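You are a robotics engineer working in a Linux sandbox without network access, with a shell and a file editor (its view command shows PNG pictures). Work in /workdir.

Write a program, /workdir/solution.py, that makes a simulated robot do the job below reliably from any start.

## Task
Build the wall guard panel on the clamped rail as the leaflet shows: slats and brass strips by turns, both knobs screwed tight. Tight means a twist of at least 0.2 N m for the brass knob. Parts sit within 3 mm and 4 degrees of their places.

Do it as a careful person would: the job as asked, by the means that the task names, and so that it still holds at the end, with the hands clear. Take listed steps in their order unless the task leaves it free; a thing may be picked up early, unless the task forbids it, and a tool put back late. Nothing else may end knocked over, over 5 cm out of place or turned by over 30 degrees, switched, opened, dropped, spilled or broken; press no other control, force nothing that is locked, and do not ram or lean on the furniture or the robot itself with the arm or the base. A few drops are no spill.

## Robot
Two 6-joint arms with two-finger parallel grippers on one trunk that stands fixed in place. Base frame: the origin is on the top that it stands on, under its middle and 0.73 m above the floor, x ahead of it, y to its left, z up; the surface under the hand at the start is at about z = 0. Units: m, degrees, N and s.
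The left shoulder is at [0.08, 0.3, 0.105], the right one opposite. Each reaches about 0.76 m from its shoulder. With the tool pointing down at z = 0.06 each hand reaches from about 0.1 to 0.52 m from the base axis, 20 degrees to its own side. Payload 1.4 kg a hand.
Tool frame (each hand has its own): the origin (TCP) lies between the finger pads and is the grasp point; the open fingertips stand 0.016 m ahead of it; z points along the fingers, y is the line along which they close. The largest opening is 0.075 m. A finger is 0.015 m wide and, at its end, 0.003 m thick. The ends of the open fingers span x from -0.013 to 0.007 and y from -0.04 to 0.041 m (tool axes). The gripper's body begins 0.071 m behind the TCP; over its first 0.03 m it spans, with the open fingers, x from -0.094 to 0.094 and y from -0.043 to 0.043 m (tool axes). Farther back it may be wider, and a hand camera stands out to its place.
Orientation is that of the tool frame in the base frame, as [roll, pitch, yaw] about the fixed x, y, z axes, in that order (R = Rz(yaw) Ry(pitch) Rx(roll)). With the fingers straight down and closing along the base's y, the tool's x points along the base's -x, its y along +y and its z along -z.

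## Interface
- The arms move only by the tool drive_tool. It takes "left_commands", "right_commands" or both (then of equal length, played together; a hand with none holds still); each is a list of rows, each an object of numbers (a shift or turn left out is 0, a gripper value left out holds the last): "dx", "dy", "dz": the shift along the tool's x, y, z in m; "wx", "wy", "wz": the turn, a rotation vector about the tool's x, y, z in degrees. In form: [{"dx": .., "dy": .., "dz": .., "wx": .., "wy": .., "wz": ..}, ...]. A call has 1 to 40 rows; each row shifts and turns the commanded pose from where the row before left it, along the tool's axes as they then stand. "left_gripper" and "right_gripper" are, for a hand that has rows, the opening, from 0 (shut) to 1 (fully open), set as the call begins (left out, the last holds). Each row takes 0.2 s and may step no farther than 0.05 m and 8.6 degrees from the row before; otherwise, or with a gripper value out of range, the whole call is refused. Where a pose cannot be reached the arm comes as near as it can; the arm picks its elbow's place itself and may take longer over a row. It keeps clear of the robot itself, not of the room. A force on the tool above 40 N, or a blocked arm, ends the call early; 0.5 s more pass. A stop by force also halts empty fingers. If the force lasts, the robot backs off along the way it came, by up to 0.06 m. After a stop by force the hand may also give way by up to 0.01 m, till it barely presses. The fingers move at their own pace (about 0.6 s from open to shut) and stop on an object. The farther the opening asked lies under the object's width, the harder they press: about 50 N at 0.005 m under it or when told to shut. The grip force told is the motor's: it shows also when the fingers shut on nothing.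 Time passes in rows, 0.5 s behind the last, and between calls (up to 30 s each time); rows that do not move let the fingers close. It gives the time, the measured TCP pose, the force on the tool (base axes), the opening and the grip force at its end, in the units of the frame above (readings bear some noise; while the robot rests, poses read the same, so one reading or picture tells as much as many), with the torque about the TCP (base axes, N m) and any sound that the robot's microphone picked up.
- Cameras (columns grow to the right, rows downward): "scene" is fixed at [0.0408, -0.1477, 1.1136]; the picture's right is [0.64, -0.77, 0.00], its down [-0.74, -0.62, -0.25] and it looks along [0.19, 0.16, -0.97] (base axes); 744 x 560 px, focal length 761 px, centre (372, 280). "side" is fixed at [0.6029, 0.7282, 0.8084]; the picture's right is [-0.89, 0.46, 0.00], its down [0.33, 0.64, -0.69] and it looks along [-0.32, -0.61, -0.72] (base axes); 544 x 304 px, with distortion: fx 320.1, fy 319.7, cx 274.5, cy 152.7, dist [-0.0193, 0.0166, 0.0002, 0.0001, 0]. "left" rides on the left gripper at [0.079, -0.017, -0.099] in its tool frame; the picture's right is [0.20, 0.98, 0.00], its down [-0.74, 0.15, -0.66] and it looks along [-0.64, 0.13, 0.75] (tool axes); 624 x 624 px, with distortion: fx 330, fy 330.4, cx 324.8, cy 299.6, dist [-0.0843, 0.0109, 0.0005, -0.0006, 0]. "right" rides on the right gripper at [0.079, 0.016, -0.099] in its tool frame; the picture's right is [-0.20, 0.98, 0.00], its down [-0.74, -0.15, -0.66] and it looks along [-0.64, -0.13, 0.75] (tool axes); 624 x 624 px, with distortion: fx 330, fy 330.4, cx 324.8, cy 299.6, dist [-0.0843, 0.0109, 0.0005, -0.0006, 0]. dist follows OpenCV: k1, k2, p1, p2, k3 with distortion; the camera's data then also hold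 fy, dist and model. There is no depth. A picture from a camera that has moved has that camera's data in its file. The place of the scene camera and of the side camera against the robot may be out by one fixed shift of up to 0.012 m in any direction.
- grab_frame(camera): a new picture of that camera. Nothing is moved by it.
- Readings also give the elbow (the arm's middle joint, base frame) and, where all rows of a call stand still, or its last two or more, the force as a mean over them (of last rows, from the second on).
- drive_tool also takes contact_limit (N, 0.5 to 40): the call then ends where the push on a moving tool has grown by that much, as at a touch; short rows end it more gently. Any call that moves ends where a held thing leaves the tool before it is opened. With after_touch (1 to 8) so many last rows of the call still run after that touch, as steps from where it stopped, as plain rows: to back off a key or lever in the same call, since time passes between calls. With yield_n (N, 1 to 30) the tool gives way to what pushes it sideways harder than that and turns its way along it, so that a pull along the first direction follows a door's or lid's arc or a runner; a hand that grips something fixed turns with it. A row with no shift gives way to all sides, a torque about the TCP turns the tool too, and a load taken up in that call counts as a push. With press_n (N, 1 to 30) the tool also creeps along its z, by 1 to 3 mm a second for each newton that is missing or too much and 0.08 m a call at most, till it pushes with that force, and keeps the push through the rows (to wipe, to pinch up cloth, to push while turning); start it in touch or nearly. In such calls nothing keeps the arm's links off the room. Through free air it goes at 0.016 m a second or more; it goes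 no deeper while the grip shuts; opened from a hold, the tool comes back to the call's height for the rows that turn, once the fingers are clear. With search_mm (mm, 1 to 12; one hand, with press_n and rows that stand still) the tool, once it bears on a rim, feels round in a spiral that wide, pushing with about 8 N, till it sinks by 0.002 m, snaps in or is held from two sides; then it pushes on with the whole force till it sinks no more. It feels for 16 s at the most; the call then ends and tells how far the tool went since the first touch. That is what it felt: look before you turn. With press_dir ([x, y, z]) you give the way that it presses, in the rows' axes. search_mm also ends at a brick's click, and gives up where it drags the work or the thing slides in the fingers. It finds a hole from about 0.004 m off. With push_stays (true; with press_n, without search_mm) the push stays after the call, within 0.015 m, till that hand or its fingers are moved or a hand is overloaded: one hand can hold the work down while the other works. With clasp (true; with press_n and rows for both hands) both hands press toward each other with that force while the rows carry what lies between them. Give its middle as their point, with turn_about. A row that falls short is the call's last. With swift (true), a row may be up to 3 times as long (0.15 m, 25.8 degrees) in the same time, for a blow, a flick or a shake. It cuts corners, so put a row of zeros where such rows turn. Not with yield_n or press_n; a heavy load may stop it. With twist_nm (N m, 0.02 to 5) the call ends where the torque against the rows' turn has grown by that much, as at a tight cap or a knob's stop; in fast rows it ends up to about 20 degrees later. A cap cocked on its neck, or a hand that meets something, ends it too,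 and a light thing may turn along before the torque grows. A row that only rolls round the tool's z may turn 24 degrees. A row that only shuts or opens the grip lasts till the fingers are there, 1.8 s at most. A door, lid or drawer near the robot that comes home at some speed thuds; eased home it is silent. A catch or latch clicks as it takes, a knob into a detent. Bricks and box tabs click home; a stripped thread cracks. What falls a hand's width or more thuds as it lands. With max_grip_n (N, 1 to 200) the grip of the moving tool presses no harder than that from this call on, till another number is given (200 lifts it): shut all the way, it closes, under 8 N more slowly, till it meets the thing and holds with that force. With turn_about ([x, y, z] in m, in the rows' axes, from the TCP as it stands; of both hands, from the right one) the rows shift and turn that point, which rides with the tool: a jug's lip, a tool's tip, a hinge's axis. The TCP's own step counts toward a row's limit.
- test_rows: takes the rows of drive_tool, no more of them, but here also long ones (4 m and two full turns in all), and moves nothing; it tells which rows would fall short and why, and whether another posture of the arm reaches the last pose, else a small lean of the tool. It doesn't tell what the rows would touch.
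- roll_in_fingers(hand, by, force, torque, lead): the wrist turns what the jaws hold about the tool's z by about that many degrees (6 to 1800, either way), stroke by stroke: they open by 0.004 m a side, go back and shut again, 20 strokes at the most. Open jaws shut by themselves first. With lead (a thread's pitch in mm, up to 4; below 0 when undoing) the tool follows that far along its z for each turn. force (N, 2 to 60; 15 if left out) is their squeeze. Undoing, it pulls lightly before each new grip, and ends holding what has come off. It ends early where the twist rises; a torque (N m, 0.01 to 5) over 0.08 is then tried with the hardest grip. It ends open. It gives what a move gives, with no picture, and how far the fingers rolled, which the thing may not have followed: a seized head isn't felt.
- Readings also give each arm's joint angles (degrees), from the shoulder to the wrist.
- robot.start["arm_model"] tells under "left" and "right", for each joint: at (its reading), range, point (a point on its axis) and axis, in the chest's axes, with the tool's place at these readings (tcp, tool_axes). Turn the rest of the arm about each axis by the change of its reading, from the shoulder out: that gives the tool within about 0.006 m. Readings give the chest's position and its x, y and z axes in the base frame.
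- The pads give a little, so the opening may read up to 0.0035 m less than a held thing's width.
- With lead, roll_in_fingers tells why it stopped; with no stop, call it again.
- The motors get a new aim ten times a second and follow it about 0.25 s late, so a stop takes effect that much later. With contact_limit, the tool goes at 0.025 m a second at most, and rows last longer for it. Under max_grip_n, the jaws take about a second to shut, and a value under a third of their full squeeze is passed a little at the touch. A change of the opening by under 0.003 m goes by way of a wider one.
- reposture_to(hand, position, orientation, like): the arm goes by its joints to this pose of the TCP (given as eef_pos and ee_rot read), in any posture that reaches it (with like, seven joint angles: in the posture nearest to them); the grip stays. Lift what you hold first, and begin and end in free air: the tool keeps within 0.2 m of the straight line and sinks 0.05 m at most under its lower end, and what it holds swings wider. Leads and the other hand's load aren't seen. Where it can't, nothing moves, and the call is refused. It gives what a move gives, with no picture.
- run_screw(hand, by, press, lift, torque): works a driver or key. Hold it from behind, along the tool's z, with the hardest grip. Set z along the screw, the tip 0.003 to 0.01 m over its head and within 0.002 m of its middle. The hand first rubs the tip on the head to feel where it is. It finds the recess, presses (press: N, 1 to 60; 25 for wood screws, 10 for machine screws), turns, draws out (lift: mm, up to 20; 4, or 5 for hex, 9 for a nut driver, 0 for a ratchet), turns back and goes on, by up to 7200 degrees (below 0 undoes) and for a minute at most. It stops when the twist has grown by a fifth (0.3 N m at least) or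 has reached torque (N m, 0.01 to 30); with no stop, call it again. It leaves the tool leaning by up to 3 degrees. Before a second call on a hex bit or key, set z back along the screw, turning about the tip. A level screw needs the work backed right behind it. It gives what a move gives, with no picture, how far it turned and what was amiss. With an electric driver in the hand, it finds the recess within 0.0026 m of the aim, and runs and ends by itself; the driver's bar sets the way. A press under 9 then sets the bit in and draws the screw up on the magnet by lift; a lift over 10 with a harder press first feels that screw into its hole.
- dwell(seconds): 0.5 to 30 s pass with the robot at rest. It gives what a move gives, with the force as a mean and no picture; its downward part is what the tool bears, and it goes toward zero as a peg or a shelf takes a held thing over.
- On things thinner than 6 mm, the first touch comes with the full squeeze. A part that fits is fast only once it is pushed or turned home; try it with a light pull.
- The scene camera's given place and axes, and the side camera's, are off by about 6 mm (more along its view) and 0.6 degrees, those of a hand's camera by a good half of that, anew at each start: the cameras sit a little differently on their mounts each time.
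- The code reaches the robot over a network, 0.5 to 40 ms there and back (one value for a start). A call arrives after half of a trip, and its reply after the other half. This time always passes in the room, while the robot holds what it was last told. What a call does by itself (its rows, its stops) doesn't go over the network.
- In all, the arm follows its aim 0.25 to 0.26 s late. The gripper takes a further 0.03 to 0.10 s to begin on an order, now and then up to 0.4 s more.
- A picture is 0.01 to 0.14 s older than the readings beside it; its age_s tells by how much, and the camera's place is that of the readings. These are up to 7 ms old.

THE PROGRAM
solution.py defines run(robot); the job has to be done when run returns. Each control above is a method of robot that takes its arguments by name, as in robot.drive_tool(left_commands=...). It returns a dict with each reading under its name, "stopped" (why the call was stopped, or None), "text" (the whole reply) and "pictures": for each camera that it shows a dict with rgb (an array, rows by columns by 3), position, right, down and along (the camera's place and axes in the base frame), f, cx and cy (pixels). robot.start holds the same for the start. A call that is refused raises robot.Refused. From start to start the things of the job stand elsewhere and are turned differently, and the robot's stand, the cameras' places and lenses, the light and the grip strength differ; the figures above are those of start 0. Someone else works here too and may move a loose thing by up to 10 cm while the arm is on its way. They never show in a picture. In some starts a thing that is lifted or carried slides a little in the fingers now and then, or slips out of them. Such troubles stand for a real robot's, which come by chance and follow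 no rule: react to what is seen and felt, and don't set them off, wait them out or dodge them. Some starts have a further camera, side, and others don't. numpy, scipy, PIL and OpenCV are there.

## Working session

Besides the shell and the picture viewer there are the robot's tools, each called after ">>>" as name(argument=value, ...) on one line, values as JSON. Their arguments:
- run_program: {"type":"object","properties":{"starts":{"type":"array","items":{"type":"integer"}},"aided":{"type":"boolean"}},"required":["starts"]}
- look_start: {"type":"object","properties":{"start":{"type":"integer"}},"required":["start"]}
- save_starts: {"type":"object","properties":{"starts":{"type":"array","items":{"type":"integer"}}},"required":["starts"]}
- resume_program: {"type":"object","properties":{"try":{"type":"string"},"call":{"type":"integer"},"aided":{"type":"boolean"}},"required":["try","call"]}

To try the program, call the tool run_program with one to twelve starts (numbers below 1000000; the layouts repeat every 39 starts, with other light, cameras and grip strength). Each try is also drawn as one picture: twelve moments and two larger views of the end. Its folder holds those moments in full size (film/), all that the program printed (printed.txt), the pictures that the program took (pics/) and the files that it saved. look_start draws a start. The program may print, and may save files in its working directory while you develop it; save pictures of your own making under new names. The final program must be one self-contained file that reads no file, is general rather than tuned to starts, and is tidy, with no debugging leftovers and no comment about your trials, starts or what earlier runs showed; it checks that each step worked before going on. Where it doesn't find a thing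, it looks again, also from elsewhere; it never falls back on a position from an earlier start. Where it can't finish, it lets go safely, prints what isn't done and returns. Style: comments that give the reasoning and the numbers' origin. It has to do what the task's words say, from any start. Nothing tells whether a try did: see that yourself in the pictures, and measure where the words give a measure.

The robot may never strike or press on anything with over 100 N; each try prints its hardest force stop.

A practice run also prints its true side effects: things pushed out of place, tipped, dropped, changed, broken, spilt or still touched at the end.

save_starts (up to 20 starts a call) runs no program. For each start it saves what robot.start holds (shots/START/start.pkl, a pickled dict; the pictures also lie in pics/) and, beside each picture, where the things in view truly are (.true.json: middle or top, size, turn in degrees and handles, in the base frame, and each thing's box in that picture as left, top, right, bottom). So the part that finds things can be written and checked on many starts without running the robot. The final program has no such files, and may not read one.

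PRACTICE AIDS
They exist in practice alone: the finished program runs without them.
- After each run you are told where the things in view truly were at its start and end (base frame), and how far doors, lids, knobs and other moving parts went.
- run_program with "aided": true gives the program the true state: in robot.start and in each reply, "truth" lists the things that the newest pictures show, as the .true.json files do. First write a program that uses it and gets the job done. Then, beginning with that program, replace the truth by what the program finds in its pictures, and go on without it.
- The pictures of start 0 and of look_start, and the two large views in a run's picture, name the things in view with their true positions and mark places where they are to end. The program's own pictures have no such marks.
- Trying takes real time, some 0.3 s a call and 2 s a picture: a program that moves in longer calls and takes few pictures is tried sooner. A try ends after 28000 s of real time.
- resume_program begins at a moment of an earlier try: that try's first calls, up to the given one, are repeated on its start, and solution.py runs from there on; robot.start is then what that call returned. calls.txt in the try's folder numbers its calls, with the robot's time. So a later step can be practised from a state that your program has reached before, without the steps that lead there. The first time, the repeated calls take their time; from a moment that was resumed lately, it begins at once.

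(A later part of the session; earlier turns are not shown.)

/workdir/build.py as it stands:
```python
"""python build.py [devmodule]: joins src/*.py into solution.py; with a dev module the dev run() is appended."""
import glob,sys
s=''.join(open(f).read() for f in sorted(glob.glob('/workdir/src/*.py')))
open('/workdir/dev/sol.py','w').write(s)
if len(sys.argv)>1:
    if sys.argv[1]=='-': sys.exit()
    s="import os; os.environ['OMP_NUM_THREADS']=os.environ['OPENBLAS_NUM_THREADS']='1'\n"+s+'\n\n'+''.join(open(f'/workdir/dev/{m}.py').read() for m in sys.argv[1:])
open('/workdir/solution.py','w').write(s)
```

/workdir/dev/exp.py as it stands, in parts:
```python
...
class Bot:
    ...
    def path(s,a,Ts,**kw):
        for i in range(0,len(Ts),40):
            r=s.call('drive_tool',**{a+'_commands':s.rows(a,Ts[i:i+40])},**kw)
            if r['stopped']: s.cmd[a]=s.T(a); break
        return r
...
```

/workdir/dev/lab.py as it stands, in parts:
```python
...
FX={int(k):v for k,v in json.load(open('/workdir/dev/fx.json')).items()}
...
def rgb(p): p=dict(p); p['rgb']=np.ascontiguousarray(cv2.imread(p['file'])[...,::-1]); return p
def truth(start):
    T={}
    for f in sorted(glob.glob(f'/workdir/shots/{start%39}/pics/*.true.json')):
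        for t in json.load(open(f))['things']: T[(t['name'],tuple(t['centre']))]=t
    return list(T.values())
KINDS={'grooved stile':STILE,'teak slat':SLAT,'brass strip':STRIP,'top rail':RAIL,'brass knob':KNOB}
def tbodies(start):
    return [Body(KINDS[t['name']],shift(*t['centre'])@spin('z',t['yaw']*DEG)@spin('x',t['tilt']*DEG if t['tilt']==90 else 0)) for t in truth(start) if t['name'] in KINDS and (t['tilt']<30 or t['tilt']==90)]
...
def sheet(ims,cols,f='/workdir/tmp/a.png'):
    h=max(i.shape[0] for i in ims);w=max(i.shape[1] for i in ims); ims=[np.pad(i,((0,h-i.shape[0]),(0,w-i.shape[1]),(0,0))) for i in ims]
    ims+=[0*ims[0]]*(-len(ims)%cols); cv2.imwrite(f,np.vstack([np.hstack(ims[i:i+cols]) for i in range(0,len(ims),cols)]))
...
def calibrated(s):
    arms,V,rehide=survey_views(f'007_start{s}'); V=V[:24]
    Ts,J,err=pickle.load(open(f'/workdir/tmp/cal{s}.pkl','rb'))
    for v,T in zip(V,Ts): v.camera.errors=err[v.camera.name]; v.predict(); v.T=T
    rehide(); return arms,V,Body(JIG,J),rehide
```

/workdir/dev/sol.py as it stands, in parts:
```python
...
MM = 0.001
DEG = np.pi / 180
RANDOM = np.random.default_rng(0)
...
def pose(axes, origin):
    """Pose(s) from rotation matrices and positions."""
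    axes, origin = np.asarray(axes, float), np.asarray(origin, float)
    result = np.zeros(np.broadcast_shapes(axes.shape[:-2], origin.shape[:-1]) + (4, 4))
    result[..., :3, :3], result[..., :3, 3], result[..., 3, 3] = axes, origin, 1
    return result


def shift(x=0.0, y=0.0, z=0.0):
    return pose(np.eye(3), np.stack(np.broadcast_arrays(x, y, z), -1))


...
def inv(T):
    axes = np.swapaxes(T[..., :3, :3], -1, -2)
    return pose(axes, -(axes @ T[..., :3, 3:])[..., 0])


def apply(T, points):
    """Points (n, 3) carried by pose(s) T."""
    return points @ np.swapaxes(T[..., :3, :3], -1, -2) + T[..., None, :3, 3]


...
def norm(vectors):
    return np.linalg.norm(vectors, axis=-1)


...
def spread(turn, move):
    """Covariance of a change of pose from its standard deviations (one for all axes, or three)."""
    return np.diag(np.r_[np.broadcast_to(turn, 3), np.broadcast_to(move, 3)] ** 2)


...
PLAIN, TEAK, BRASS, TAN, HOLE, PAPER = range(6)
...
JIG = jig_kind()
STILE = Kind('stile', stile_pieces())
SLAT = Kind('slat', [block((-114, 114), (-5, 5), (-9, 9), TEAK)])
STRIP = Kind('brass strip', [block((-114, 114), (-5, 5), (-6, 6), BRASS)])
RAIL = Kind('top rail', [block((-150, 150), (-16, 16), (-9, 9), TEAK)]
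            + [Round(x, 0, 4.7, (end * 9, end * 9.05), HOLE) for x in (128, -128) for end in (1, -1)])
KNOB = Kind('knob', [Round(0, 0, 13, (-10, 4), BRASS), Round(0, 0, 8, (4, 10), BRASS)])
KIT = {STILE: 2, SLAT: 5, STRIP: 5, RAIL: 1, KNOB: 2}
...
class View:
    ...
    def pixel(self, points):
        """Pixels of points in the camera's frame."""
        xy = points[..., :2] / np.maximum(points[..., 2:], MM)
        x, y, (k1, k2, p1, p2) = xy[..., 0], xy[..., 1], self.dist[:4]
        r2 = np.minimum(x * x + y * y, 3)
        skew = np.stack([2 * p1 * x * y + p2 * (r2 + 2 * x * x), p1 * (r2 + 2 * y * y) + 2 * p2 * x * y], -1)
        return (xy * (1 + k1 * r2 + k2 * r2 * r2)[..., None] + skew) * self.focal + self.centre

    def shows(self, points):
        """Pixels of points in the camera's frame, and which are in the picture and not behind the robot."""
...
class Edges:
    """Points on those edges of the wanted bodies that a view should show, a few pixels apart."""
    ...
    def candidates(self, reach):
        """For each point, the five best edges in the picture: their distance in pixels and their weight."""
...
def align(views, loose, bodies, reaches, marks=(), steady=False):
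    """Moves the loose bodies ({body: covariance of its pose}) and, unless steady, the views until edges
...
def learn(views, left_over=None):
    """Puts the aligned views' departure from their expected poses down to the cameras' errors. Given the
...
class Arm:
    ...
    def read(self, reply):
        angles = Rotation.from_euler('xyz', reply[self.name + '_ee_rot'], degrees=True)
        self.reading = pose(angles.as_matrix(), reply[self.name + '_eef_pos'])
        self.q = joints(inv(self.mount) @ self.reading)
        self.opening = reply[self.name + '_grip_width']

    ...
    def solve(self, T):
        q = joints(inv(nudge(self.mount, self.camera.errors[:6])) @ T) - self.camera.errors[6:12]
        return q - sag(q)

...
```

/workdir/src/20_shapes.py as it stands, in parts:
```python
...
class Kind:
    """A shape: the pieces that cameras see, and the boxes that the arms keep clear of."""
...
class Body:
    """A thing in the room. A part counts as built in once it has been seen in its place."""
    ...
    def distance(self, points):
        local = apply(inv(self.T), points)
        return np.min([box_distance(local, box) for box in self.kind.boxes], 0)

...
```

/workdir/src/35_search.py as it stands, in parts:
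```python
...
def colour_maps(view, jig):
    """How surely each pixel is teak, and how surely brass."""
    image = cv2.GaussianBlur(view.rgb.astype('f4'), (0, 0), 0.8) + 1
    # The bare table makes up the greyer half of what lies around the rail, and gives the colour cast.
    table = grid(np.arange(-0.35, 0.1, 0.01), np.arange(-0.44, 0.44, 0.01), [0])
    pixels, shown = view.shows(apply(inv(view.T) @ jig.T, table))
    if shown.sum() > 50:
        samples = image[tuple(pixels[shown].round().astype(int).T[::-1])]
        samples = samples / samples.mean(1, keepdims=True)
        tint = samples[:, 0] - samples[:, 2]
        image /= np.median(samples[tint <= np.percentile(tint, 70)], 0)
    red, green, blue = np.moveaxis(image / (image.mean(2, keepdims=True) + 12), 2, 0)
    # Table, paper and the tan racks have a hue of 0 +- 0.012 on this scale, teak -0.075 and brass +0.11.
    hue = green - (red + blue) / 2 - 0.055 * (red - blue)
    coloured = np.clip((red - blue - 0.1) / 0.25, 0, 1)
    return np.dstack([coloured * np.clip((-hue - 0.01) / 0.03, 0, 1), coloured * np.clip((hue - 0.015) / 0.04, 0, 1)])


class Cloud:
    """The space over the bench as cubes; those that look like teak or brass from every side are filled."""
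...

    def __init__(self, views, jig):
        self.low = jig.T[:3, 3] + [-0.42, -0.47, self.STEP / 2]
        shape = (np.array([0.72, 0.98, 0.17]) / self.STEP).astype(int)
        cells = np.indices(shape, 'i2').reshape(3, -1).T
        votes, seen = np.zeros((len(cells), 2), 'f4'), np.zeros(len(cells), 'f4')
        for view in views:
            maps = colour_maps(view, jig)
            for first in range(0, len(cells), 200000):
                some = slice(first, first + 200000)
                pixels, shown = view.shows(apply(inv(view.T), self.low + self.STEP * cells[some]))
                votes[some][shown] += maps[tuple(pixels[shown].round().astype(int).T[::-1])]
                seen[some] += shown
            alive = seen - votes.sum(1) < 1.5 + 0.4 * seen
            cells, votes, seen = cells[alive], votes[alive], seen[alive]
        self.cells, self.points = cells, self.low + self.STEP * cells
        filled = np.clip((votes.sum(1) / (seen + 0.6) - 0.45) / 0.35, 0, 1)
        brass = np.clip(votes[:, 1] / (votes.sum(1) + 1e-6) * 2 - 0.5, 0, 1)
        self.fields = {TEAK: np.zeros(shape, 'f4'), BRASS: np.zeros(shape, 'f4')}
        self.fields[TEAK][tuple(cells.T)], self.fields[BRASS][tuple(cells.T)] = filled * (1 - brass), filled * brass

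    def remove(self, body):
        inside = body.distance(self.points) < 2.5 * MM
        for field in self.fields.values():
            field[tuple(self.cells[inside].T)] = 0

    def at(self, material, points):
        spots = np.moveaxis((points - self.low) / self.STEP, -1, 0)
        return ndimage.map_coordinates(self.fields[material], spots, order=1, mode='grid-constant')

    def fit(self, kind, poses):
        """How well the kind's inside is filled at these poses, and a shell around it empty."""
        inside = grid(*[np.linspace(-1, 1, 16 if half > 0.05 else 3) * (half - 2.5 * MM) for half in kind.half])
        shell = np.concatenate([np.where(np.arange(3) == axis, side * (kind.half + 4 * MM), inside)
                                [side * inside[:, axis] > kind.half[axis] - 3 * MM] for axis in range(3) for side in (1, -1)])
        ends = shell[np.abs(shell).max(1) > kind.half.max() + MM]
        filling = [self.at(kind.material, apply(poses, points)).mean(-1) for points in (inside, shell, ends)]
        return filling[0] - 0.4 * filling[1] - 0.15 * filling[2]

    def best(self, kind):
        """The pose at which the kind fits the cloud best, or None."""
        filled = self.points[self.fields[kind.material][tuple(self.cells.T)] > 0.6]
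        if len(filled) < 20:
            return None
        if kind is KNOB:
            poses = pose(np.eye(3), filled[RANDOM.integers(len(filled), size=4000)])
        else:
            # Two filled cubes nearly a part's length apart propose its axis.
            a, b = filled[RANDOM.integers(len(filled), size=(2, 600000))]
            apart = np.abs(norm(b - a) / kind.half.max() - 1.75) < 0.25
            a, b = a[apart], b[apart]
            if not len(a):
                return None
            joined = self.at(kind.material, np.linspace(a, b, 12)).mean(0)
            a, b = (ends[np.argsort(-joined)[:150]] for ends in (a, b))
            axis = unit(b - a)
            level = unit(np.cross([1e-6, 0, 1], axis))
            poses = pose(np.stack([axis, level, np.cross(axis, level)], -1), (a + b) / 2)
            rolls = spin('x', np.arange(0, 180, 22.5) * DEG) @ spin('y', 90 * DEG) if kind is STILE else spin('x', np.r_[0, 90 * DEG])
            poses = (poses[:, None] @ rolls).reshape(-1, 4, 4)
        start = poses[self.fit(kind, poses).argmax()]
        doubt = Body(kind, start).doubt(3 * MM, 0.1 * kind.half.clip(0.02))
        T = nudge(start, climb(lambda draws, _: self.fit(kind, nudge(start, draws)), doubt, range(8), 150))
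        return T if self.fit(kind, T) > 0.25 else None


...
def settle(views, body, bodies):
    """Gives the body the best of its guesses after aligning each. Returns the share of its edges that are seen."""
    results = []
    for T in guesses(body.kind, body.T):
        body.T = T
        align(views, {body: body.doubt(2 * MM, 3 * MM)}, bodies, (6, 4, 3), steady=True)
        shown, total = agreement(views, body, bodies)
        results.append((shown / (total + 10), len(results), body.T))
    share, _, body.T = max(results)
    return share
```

View /workdir/tmp/a.png

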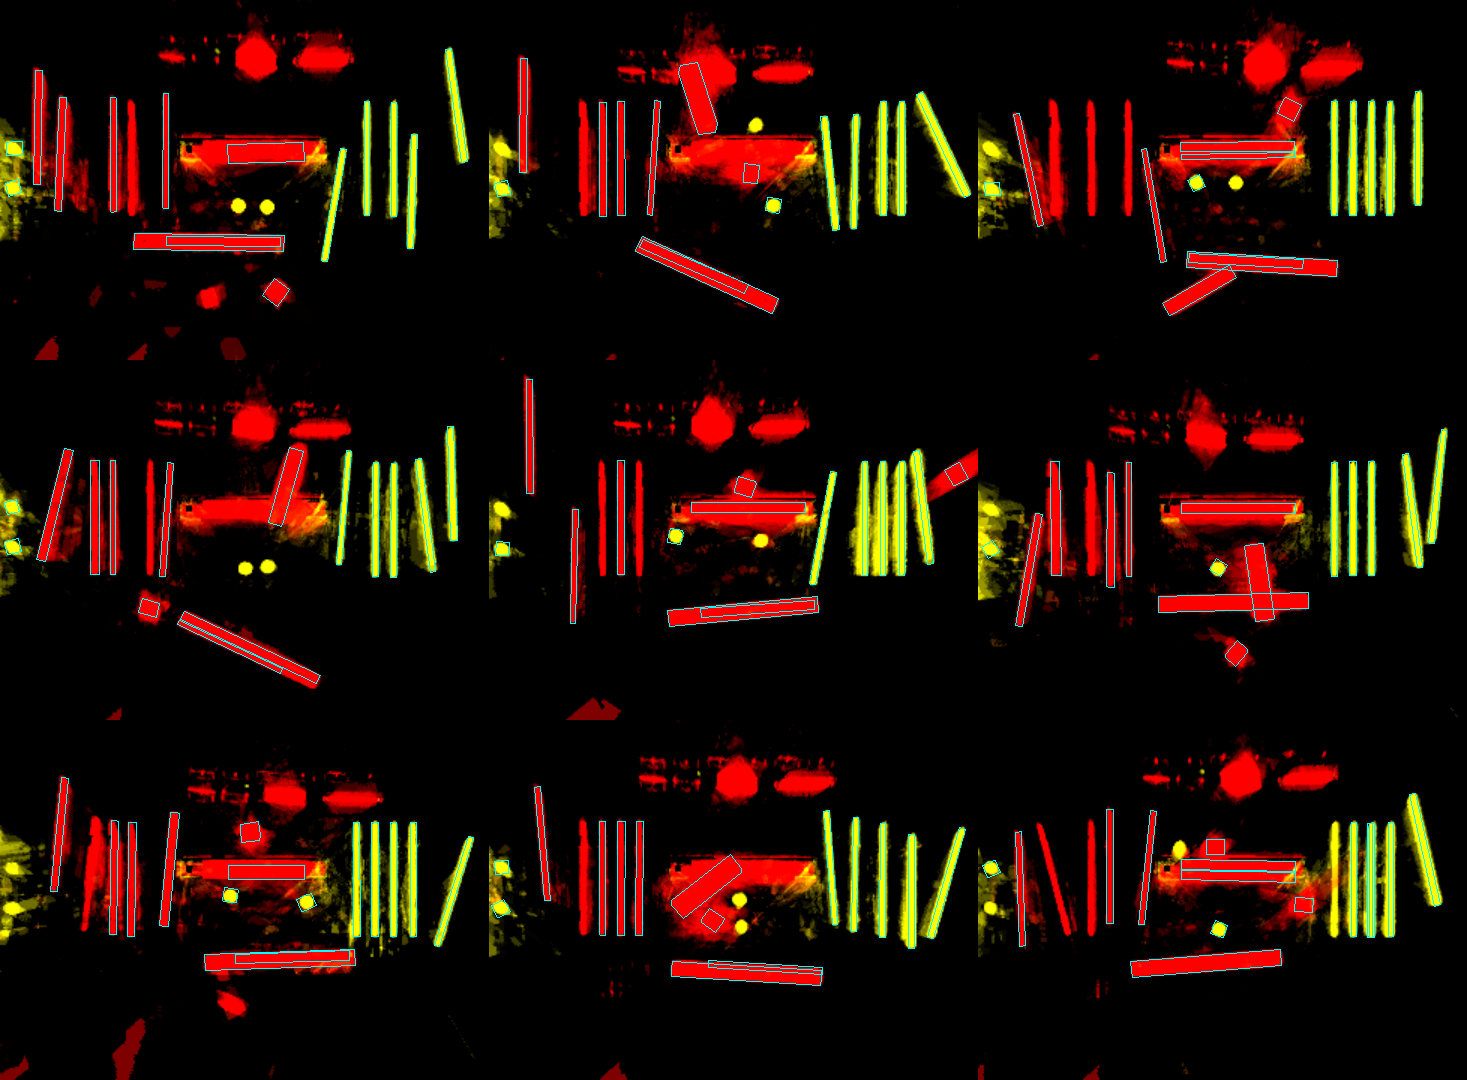

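```bash
cd /workdir && python - <<'E'
s=open('src/35_search.py').read()
a=s.index("    def __init__(self, views, jig):"); b=s.index("    def at(self, material")
s=s[:a]+'''    def __init__(self, views, jig):
        self.views, self.maps = views, [colour_maps(view, jig) for view in views]
        self.low = jig.T[:3, 3] + [-0.42, -0.47, self.STEP / 2]
        self.shape = (np.array([0.72, 0.98, 0.17]) / self.STEP).astype(int)
        cells = np.indices(self.shape, 'i2').reshape(3, -1).T
        self.cells = np.concatenate([self.carve(some) for some in np.array_split(cells, 30)])
        self.points = self.low + self.STEP * self.cells
        self.spots = [self.project(view, self.points) for view in views]
        self.free = np.ones(len(self.cells), bool)

    @staticmethod
    def project(view, points):
        """Index of each point's pixel; that of the first pixel, which says nothing, where it is not shown."""
        pixels, shown = view.shows(apply(inv(view.T), points))
        return (pixels.round() @ [1, view.size[0]] * shown).astype('i4')

    def carve(self, cells):
        votes = np.zeros((len(cells), 3), 'f4')
        for view, maps in zip(self.views, self.maps):
            votes += maps.reshape(-1, 3)[self.project(view, self.low + self.STEP * cells)]
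            alive = votes[:, 0] + votes[:, 1] > 0.6 * votes[:, 2] - 1.5
            cells, votes = cells[alive], votes[alive]
        return cells[votes[:, 0] + votes[:, 1] > 0.45 * votes[:, 2] + 0.5]

    def remove(self, body, real=True):
        """Empties the body's place. If it is real, the pixels that it covers no longer speak for anything else."""
        self.free &= body.distance(self.points) > 2.5 * MM
        for view, maps in zip(self.views, self.maps) if real else ():
            for piece in body.kind.pieces:
                corners = apply(inv(view.T) @ body.T, piece.corners)
                if piece.material in (TEAK, BRASS) and corners[:, 2].min() > 0.02:
                    outline = cv2.convexHull(view.pixel(corners).clip(-3000, 3000).round().astype('i4'))
                    cv2.fillConvexPoly(maps, outline, 0)
                    cv2.polylines(maps, [outline], True, 0, 3)
        teak, brass, seen = sum(maps.reshape(-1, 3)[spots] for maps, spots in zip(self.maps, self.spots)).T
        filled = np.clip(((teak + brass) / (seen + 0.8) - 0.45) / 0.35, 0, 1) * self.free
        brass = np.clip(2 * brass / (teak + brass + 1e-6) - 0.5, 0, 1)
        self.fields = {TEAK: np.zeros(self.shape, 'f4'), BRASS: np.zeros(self.shape, 'f4')}
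        self.fields[TEAK][tuple(self.cells.T)] = filled * (1 - brass)
        self.fields[BRASS][tuple(self.cells.T)] = filled * brass

'''+s[b:]
s=s.replace('''    """How surely each pixel is teak, and how surely brass."""''','''    """For each pixel: how surely it is teak, how surely brass, and whether it counts."""''')
s=s.replace('''    return np.dstack([coloured * np.clip((-hue - 0.01) / 0.03, 0, 1), coloured * np.clip((hue - 0.015) / 0.04, 0, 1)])
''','''    maps = np.dstack([coloured * np.clip((-hue - 0.01) / 0.03, 0, 1), coloured * np.clip((hue - 0.015) / 0.04, 0, 1),
                      np.ones_like(hue)])
    maps[0, 0] = 0
    return maps
''')
s=s.replace('''        if kind is KNOB:
            poses = pose(np.eye(3), filled[RANDOM.integers(len(filled), size=4000)])
''','''        if kind is KNOB:
            # The nuts of the neighbouring job look alike; they stand 0.48 m to the left of the rail.
            places = filled[RANDOM.integers(len(filled), size=6000)]
            places[:, 1] = np.minimum(places[:, 1], self.low[1] + 0.47 + 0.4)
            poses = pose(np.eye(3), places)
''')
s+='''

def find_parts(views, jig, known, wanted):
    """Finds the wanted parts ({kind: count}) among the known bodies, the large ones first."""
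    cloud, found = Cloud(views, jig), []
    for body in known:
        cloud.remove(body)
    for kind in (RAIL, STILE, SLAT, STRIP, KNOB):
        missing = wanted.get(kind, 0)
        for _ in range(missing + 4):
            T = cloud.best(kind) if missing else None
            if T is None:
                break
            body = Body(kind, T)
            real = settle(views, body, known + found + [body]) > 0.4
            print(kind.name, real, round(body.share,2), ((body.T[:3,3]-jig.T[:3,3])/MM).round(), round(cloud.fit(kind,T),2))
            cloud.remove(body if real else Body(kind, T), real)
            if real:
                found.append(body)
                missing -= 1
    return found
'''
s=s.replace("    share, _, body.T = max(results)\n","    share, _, body.T = max(results)\n    body.share=share; body.all=[round(r[0],2) for r in results]\n")
open('src/35_search.py','w').write(s)
E
python build.py - && cat > tmp/d2.py <<'E'
import sys; sys.path.insert(0,'/workdir/dev')
from lab import *
sol.print=lambda *a:None if a[1] else print('   reject',*a)
for s in map(int,sys.argv[1:]):
    arms,V,jig,_=calibrated(s); B=tbodies(s); G=jig.T@inv(shift(*FX[s]))
    t0=time.process_time(); P=find_parts(V,jig,[jig],KIT); print(s,len(P),'t',round(time.process_time()-t0,1),np.array([b.share for b in P]))
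    TT=[t for t in truth(s) if t['name'] in KINDS]; o=[]
    for b in P:
        T=inv(G)@b.T; c=[t for t in TT if KINDS[t['name']] is b.kind]; t=min(c,key=lambda t:norm(t['centre']-T[:3,3])); d=(T[:3,3]-t['centre'])/MM
        if norm(d)>25: o.append(b.kind.name+'?'+str(((T[:3,3]-[*FX[s],0])/MM).round())); continue
        yaw=(np.arctan2(T[1,0],T[0,0])/DEG-t['yaw']); yaw=(yaw+180)%360-180 if b.kind is STILE else (yaw+90)%180-90; tilt=np.arccos(T[2,2].clip(-1,1))/DEG-t['tilt']
        if norm(d)>2.5 or (b.kind is not KNOB and abs(yaw)>2) or abs(tilt)>5 or b.kind is STILE: o.append(f"{b.kind.name[-5:]}{d.round(1)} y{yaw:.0f} t{tilt:.0f} {np.array(b.all)}")
    print('    '+'\n    '.join(o))
    pickle.dump([(b.kind.name,b.T) for b in P],open(f'/workdir/tmp/parts{s}.pkl','wb'))
E
(python tmp/d2.py 25 3 4 7 17 19 > tmp/o1.txt 2>&1 & python tmp/d2.py 20 21 24 33 36 38 > tmp/o2.txt 2>&1; wait); cat tmp/o1.txt tmp/o2.txt
```

```text
25 15 t 24.3 [0.94 0.57 0.49 0.96 0.92 0.89 0.87 0.47 0.95 0.95 0.91 0.85 0.9  0.9  0.9 ]
    stile?[ 22. 391.  19.]
    stile[-0.7  2.   2.6] y18 t1 [0.36 0.49 0.37 0.33]
    slat?[181. -78.  52.]
    strip[ 0.  -1.  -2.2] y-0 t8 [0.95 0.93]
    strip[-0.2 -0.6 -2.1] y-0 t7 [0.91 0.89]
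    strip[-0.6  0.  -1.3] y-1 t96 [0.85 0.85]
    strip[ 0.6 -1.  -2.4] y0 t6 [0.9  0.85]
    knob[-0.  -0.3 -0.8] y83 t5 [0.9]
3 15 t 34.0 [0.92 0.93 0.94 0.94 0.94 0.89 0.95 0.77 0.93 0.94 0.92 0.86 0.94 0.89 0.87]
    stile[ 0.3  0.2 -1.7] y-1 t62 [0.84 0.62 0.93 0.71 0.84 0.71 0.93 0.62]
    stile[ 0.4  0.1 -1.3] y-0 t0 [0.61 0.94 0.62 0.69]
    slat[-0.4 -0.3 -1.8] y0 t5 [0.94 0.6 ]
    slat[-0.1  0.8 -1.1] y0 t6 [0.89 0.62]
    slat[0.3 0.8 4.7] y1 t14 [0.77 0.63]
    strip[-0.6 -0.8 -2.4] y-0 t-3 [0.87 0.93]
    strip[-0.6 -0.9 -2. ] y-0 t8 [0.94 0.92]
    strip[ 0.1 -0.9 -2.2] y-0 t7 [0.92 0.91]
    strip[ 0.8 -1.2 -2.9] y-0 t14 [0.86 0.8 ]
    strip[-0.  -0.9 -1.7] y-0 t9 [0.94 0.92]
    knob[ 0.1 -0.5 -2.7] y-41 t4 [0.87]
4 15 t 25.7 [0.91 0.78 0.92 0.89 0.9  0.92 0.93 0.91 0.89 0.89 0.92 0.9  0.89 0.9  0.84]
    stile[-0.7 -1.1 -4.1] y20 t-4 [0.74 0.57 0.77 0.58 0.74 0.59 0.78 0.57]
    stile[-0.6  0.1 -0.6] y0 t0 [0.92 0.55 0.72 0.6 ]
    slat[ 0.4 -1.  -1.7] y-0 t6 [0.89 0.6 ]
    slat[-0.4  1.2 -2.5] y-0 t5 [0.9  0.63]
    strip[ 0.  -0.6 -1.2] y-0 t8 [0.89 0.77]
    strip[-0.3  0.4 -1. ] y-0 t81 [0.87 0.89]
    strip[-0.  -0.4 -0.9] y-0 t10 [0.92 0.91]
    strip[-0.  -0.4 -0.9] y-0 t9 [0.9  0.87]
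    strip[-0.1 -0.1 -1.4] y-0 t7 [0.89 0.84]
7 15 t 25.6 [0.88 0.72 0.58 0.81 0.87 0.8  0.87 0.83 0.88 0.83 0.75 0.84 0.86 0.8  0.79]
    stile[ 3.6 -1.4 -2.5] y1 t-26 [0.71 0.5  0.62 0.5  0.72 0.52 0.61 0.46]
    stile[ 0.3 -0.2 12.1] y-0 t1 [0.58 0.38 0.43 0.39]
    slat[-0.3 -0.5 -1.5] y1 t5 [0.81 0.59]
    strip[-0.1 -0.8 -1.9] y-0 t8 [0.88 0.85]
    strip[ 0.  -0.2 -2.9] y0 t3 [0.83 0.8 ]
    strip[ 0.2 -0.7 -1.8] y-0 t13 [0.75 0.75]
    strip[-0.2 -2.2 -3.3] y1 t5 [0.84 0.82]
    strip[ 0.  -0.9 -2.1] y-0 t7 [0.86 0.84]
    knob[ 0.1 -0.2 -0.7] y89 t6 [0.79]
17 15 t 28.1 [0.93 0.94 0.94 0.86 0.93 0.97 0.89 0.94 0.93 0.9  0.89 0.91 0.88 0.89 0.8 ]
    stile[ 0.5 -0.4 -1.4] y2 t0 [0.69 0.79 0.69 0.94]
    stile[-0.3 -0.1 -1. ] y-0 t0 [0.62 0.94 0.56 0.79]
    slat[ 0.4  0.5 -2.9] y1 t2 [0.86 0.64]
    strip[-0.4  0.1 -2.6] y-0 t4 [0.83 0.93]
    strip[-0.  -0.6 -1.4] y-0 t8 [0.9  0.87]
    strip[-0.2 -0.9 -2. ] y-0 t11 [0.89 0.88]
    strip[-0.1 -0.6 -1.6] y-0 t8 [0.91 0.91]
    strip[ 0.1 -0.9 -1.7] y-0 t11 [0.88 0.87]
    knob[ 0.3  0.3 -2.8] y-74 t3 [0.89]
    knob[-0.1 -0.1 -2.4] y66 t5 [0.8]
19 15 t 26.1 [0.97 0.87 0.96 0.9  0.95 0.92 0.93 0.92 0.89 0.84 0.86 0.83 0.82 0.81 0.82]
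    stile[ 0.3 -0.4 -0.9] y0 t0 [0.71 0.64 0.87 0.56]
    stile[ 0.3  0.  -1.3] y0 t0 [0.76 0.57 0.96 0.65]
    slat[ 0.2 -0.9 -2. ] y0 t5 [0.9  0.65]
    slat[-0.6  1.3 -2.4] y0 t3 [0.95 0.67]
    strip[-0.  -0.5 -0.9] y0 t6 [0.84 0.8 ]
    strip[-0.2 -0.  -1.8] y-0 t6 [0.86 0.77]
    strip[ 0.2 -1.  -2.4] y-0 t6 [0.83 0.79]
    knob[ 0.7  0.3 -2.2] y53 t-10 [0.81]
    knob[ 0.5 -0.  -1.1] y17 t-11 [0.82]
20 15 t 23.1 [0.84 0.93 0.89 0.9  0.85 0.85 0.91 0.93 0.94 0.94 0.89 0.88 0.93 0.87 0.77]
    stile[ 0.1 -0.3 -1. ] y1 t0 [0.48 0.69 0.53 0.93]
    stile[-0.   0.3 -1.2] y1 t0 [0.54 0.67 0.51 0.89]
    slat[ 0.1 -1.3 -1.8] y0 t6 [0.9  0.62]
    slat[ 0.2  1.3 -2.6] y0 t6 [0.85 0.66]
    slat[-0.   1.4 -2.4] y0 t5 [0.85 0.71]
    strip[-0.1 -1.4 -3.7] y0 t64 [0.89 0.94]
    strip[-0.5 -1.2 -0.9] y-0 t15 [0.94 0.91]
    strip[ 0.1 -1.2 -1.8] y-0 t8 [0.89 0.89]
    strip[ 0.  -1.3 -1.6] y0 t85 [0.88 0.88]
    strip[ 0.2 -1.2 -1.9] y-0 t8 [0.93 0.92]
21 14 t 32.3 [0.86 0.91 0.91 0.93 0.91 0.87 0.9  0.93 0.92 0.91 0.9  0.88 0.86 0.9 ]
    stile[ 0.2 -0.  -0.8] y-0 t0 [0.59 0.91 0.68 0.69 0.58 0.68 0.68 0.91]
    stile[-0.2 -0.5 -0.3] y0 t0 [0.91 0.44 0.66 0.42]
    slat[-0.2  0.6 -0.8] y0 t6 [0.93 0.65]
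    strip[ 0.5 -2.8 -4.3] y-0 t72 [0.81 0.92]
    strip[-0.2 -0.5 -1.3] y-0 t10 [0.91 0.88]
    strip[-0.2 -0.5 -1.3] y-0 t9 [0.9  0.89]
    strip[-0.1 -0.5 -1.2] y-0 t9 [0.86 0.84]
    knob[-0.2 -0.3 -1.1] y59 t6 [0.9]
24 14 t 23.2 [0.84 0.96 0.93 0.93 0.78 0.89 0.91 0.96 0.94 0.82 0.89 0.87 0.91 0.88]
    stile[ 0.6 -0.  -1.5] y0 t0 [0.96 0.57 0.7  0.56]
    slat[-0.4  0.9 -2.8] y-0 t5 [0.93 0.69]
    slat[-1.1  1.8  0.8] y-1 t15 [0.78 0.69]
    strip[-0.2 -0.9 -1.5] y-0 t9 [0.96 0.89]
    strip[-0.1 -0.8 -1.3] y-0 t6 [0.94 0.9 ]
    strip[ 0.  -1.1 -1.5] y-0 t7 [0.82 0.77]
    strip[-0.4 -0.3 -1.4] y0 t8 [0.89 0.89]
    strip[-0.4 -0.6 -2.3] y0 t10 [0.87 0.86]
33 15 t 25.5 [0.93 0.92 0.47 0.81 0.97 0.66 0.74 0.6  0.95 0.91 0.91 0.92 0.93 0.85 0.83]
    stile[-0.  -0.6 -1.1] y0 t0 [0.7  0.51 0.92 0.53]
    stile?[-17. 323.  26.]
    slat[-1.5 -5.7  8.7] y0 t124 [0.65 0.66]
    slat[0.5 0.5 4.4] y1 t9 [0.74 0.61]
    slat?[172. -62.  42.]
    strip[ 0.4 -3.5 -4.9] y-0 t56 [0.84 0.95]
    strip[-0.1 -0.9 -1.9] y-0 t10 [0.91 0.88]
    strip[ 0.3 -0.2 -2.6] y-0 t6 [0.91 0.85]
    strip[-0.1 -1.3 -2.1] y-0 t7 [0.92 0.91]
    strip[ 0.3 -0.7 -2. ] y0 t8 [0.93 0.9 ]
    knob[ 0.1  0.  -2.2] y-9 t5 [0.85]
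    knob[-0.7  0.  -0. ] y-80 t7 [0.83]
36 15 t 27.3 [0.95 0.89 0.58 0.62 0.74 0.95 0.89 0.96 0.95 0.88 0.94 0.91 0.89 0.9  0.85]
    stile[ 0.4 -0.  -0.5] y0 t0 [0.89 0.58 0.73 0.53]
    stile[-1.9 -1.8 -1.4] y163 t3 [0.52 0.54 0.53 0.58]
    slat[-1.4 -5.8  6.9] y0 t70 [0.61 0.62]
    slat[-0.2 -0.6 13.1] y0 t18 [0.74 0.47]
    strip[-0.  -0.9 -1.6] y-0 t9 [0.95 0.92]
    strip[ 0.1 -0.7 -1.7] y-0 t6 [0.88 0.84]
    strip[ 0.  -0.6 -1.5] y-0 t6 [0.94 0.93]
    strip[-1.1 -0.7 -0.8] y0 t83 [0.91 0.91]
    strip[ 0.2 -0.9 -2. ] y-0 t8 [0.89 0.86]
38 15 t 22.8 [0.96 0.93 0.89 0.97 0.94 0.95 0.94 0.92 0.93 0.92 0.89 0.94 0.94 0.88 0.92]
    stile[ 0.2  0.1 -1.5] y-0 t0 [0.93 0.59 0.76 0.62]
    stile[ 0.8  0.1 -1. ] y0 t0 [0.72 0.64 0.89 0.47]
    strip[ 0.  -0.8 -1.5] y-0 t8 [0.93 0.89]
    strip[ 0.1 -0.6 -1.5] y-0 t7 [0.92 0.88]
    strip[-0.4 -0.8 -1. ] y-0 t88 [0.87 0.89]
    strip[ 0.  -0.7 -0.7] y-0 t88 [0.93 0.94]
    strip[ 0.2 -0.9 -1.5] y-0 t7 [0.94 0.92]
    knob[ 0.  -0.2 -1.2] y-9 t5 [0.88]
    knob[ 0.  -0.  -3.2] y5 t4 [0.92]
```

```bash
cd /workdir && cat >> dev/lab.py <<'E'
def zoom(v,P,bodies,world=None,r=60,k=4,gam=.65):
    c=v.pixel(apply(inv(v.T),np.array([P]))[0]).round().astype(int); M=np.array([[k,0,-(c[0]-r)*k+(k-1)/2],[0,k,-(c[1]-r)*k+(k-1)/2]],float)
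    im=cv2.warpAffine((255*(v.rgb[...,::-1]/255.)**gam).astype('u1'),M,(2*r*k,2*r*k),flags=cv2.INTER_CUBIC)
    if len(bodies):
        e=Edges(v,list(bodies),world or list(bodies),spacing=3)
        for p in e.pixels: cv2.circle(im,tuple(int(a) for a in (M@[*p,1])*8),7,(255,0,0),-1,cv2.LINE_AA,3)
    return im
def nearest(V,P,n):
    d=[norm(v.T[:3,3]-P)/v.focal[0] if v.shows(apply(inv(v.T),np.array([P])+[[0,0,0],[.01,0,0],[0,.01,0],[-.01,-.01,0]]))[1].all() else 9 for v in V]
    return [V[i] for i in np.argsort(d)[:n]]
E
cat > tmp/d3.py <<'E'
import sys; sys.path.insert(0,'/workdir/dev')
from lab import *
s=38
arms,V,jig,_=calibrated(s); B=tbodies(s); G=jig.T@inv(shift(*FX[s]))
for b in B: b.T=G@b.T
ims=[]
for k,end in((STRIP,-.1),(SLAT,.1),(KNOB,0)):
    b=[b for b in B if b.kind is k][1]; P=apply(b.T,np.array([[end,0,0]]))[0]
    ims+=[zoom(v,P,B+[jig],r=36,k=5) for v in nearest(V,P,4)]
sheet(ims,4)
E
python tmp/d3.py
```

```text
(no output)
```

View /workdir/tmp/a.png

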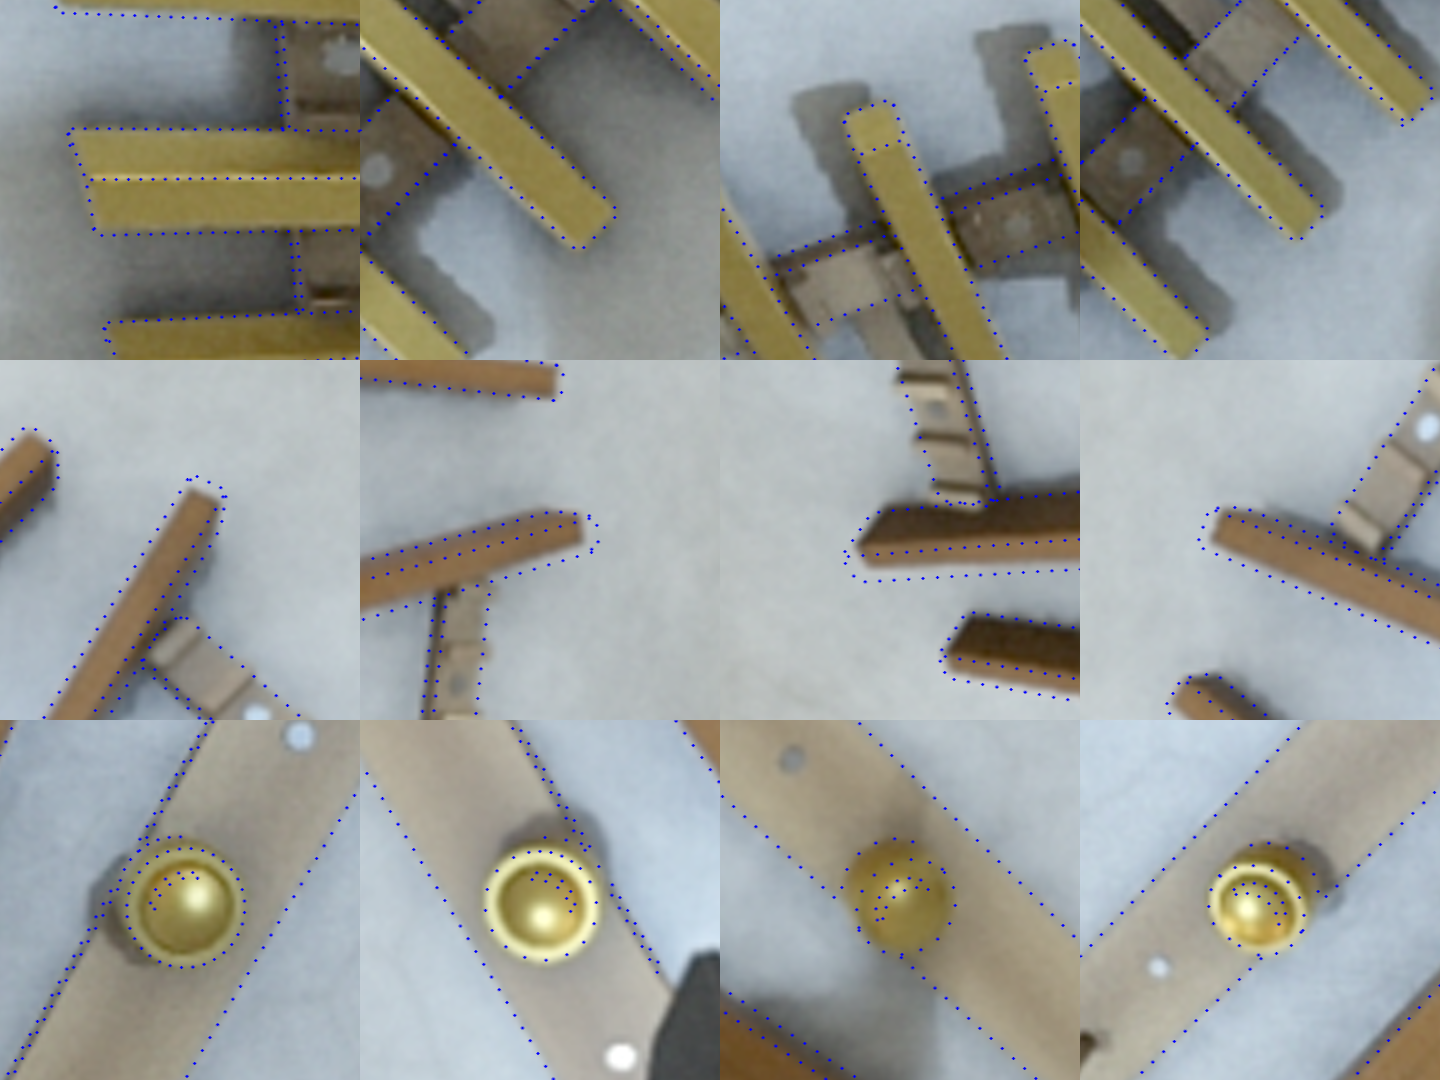

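```bash
cd /workdir && cat > tmp/d4.py <<'E'
import sys; sys.path.insert(0,'/workdir/dev')
from lab import *
# views aligned on the true parts + base rail + rods; then face offsets of every box piece
CORE=Kind('core',[p for p in JIG.pieces if p.material in(TEAK,BRASS)])
acc={}
for s in (25,3,4,17,19,20,21,24,33,36,38):
    arms,V,jig,rehide=calibrated(s); G=jig.T@inv(shift(*FX[s]))
    B=[b for b in tbodies(s) if b.kind is not KNOB and not(b.kind is STILE and b.T[2,3]<.07)]; TT=[t for t in truth(s) if t['name'] in KINDS and .5<t['tilt']<80]
    B=[b for b in B if not any(norm(b.T[:3,3]-t['centre'])<1e-4 for t in TT)]
    for b in B: b.T=G@b.T
    core=Body(CORE,jig.T); W=[core]+B
    for reaches in((5,3),(3,3)):
        align(V,{b:spread([1e-4,1e-4,.3*DEG],[.4*MM,.4*MM,1e-5]) for b in B},W,reaches,marks=[core]); learn(V); rehide()
    W=[jig]+B
    for v in V[2:]:
        e=Edges(v,W,W); pl,w=e.candidates(5)
        for k,b in enumerate(W):
            L=apply(inv(b.T),e.points)
            for j,p in enumerate(b.kind.pieces):
                if not isinstance(p,Hull) or len(p.corners)!=8: continue
                lo,hi=p.corners.min(0),p.corners.max(0); on=np.c_[abs(L-lo)<1e-5,abs(L-hi)<1e-5]; i=(e.owner==k)&(on.sum(1)==2)&((L>lo-1e-5)&(L<hi+1e-5)).all(1)
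                g=e.gain[i]@b.T[:3,:3]; acc.setdefault((b.kind.name,j,tuple((np.r_[lo,hi]*1000).round(1).tolist())),[]).append((np.c_[g,g]*on[i]*MM,pl[i],w[i]))
for k,d in acc.items():
    A,pl,w=(np.concatenate(a) for a in zip(*d)); x=np.zeros(6)
    for width in np.geomspace(2.5,.6,15):
        m=pl-(A@x)[:,None]; p=w*np.exp(-.5*(m/width)**2); sc=1/(p.sum(1)+.2)
        x+=np.linalg.solve(A.T@(A*(sc*p.sum(1))[:,None])+np.eye(6)*3,A.T@(sc*(p*m).sum(1))-3*x)
    print(k[0],k[2],len(A),'->',(np.array(k[2])+x).round(1))
for s in range(39):
    for t in truth(s):
        if t['name'] in('teak slat','brass strip','top rail') and 3.5<t['tilt']!=90: print(s,t['name'],t['tilt'],t['centre'])
E
python tmp/d4.py
```

```text
clamped rail (-20.3, -149.7, 0.0, 20.3, 149.7, 22.0) 21124 -> [ -20.7 -149.5    1.1   20.6  149.7   22.3]
clamped rail (-133.0, -130.0, 0.0, -97.0, 130.0, 5.5) 19046 -> [-133.4 -130.1    0.9  -97.7  130.     5.6]
clamped rail (-17.0, 144.0, 22.0, 17.0, 147.0, 33.0) 2842 -> [-18.6 144.2  22.5  17.9 144.3  33.3]
clamped rail (14.5, 104.0, 22.0, 17.0, 144.0, 33.0) 3457 -> [ 15.  104.3  23.5  15.6 145.8  33.6]
clamped rail (20.3, 58.0, 0.0, 44.0, 82.0, 2.0) 2041 -> [23.4 58.1  2.6 43.8 82.3  2.4]
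clamped rail (47.0, 192.0, 0.0, 63.0, 369.0, 5.0) 10764 -> [ 46.6 192.6   2.1  64.  368.8   3.8]
clamped rail (-17.0, 104.0, 22.0, -14.5, 144.0, 33.0) 3908 -> [-15.1 104.2  20.7 -15.1 143.4  33.4]
clamped rail (-44.0, 58.0, 0.0, -20.3, 82.0, 2.0) 3550 -> [-44.2  58.5   2.1 -23.5  82.3   2.2]
clamped rail (-103.0, 192.0, 0.0, -87.0, 369.0, 5.0) 10670 -> [-103.7  192.6    1.6  -87.3  368.5    5.6]
clamped rail (-17.0, -147.0, 22.0, 17.0, -144.0, 33.0) 2696 -> [ -17.  -147.    24.2   16.8 -147.1   32.1]
clamped rail (14.5, -144.0, 22.0, 17.0, -104.0, 33.0) 3441 -> [  15.6 -144.8   22.5   17.3 -104.6   32.5]
clamped rail (20.3, -82.0, 0.0, 44.0, -58.0, 2.0) 2037 -> [ 16.8 -81.8   2.6  43.7 -58.    2.6]
clamped rail (47.0, -369.0, 0.0, 63.0, -192.0, 5.0) 10627 -> [  46.7 -368.4    1.8   63.5 -192.5    4.3]
clamped rail (-17.0, -144.0, 22.0, -14.5, -104.0, 33.0) 3860 -> [ -15.4 -146.    21.5  -15.4 -104.4   33.5]
clamped rail (-44.0, -82.0, 0.0, -20.3, -58.0, 2.0) 3902 -> [-44.3 -81.8   2.2 -23.4 -57.9   2.6]
clamped rail (-103.0, -369.0, 0.0, -87.0, -192.0, 5.0) 10960 -> [-103.5 -368.3    1.3  -87.2 -192.5    5.5]
stile (-18.0, -14.0, -76.0, 10.0, 14.0, 76.0) 10409 -> [-17.8 -13.8 -75.   10.   13.8  75.9]
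slat (-114.0, -5.0, -9.0, 114.0, 5.0, 9.0) 75628 -> [-113.9   -4.7   -7.7  113.6    4.8    8.6]
brass strip (-114.0, -5.0, -6.0, 114.0, 5.0, 6.0) 74518 -> [-113.9   -5.1   -4.2  113.6    5.1    5.2]
top rail (-150.0, -16.0, -9.0, 150.0, 16.0, 9.0) 17462 -> [-149.9  -15.8   -7.6  149.9   15.7    8.5]
```

```bash
cd /workdir && cat > tmp/d3.py <<'E'
import sys; sys.path.insert(0,'/workdir/dev')
from lab import *
ims=[]
for s in (3,4,7,21,33):
    arms,V,jig,_=calibrated(s); G=jig.T@inv(shift(*FX[s]))
    t=[t for t in truth(s) if t['name']=='grooved stile' and t['tilt']>30][0]; P=apply(G,np.array([t['centre']]))[0]
    ims+=[zoom(v,P,[],r=75,k=2) for v in nearest(V,P,10)[::2]]
sheet(ims,5)
E
python tmp/d3.py
```

```text
(no output)
```

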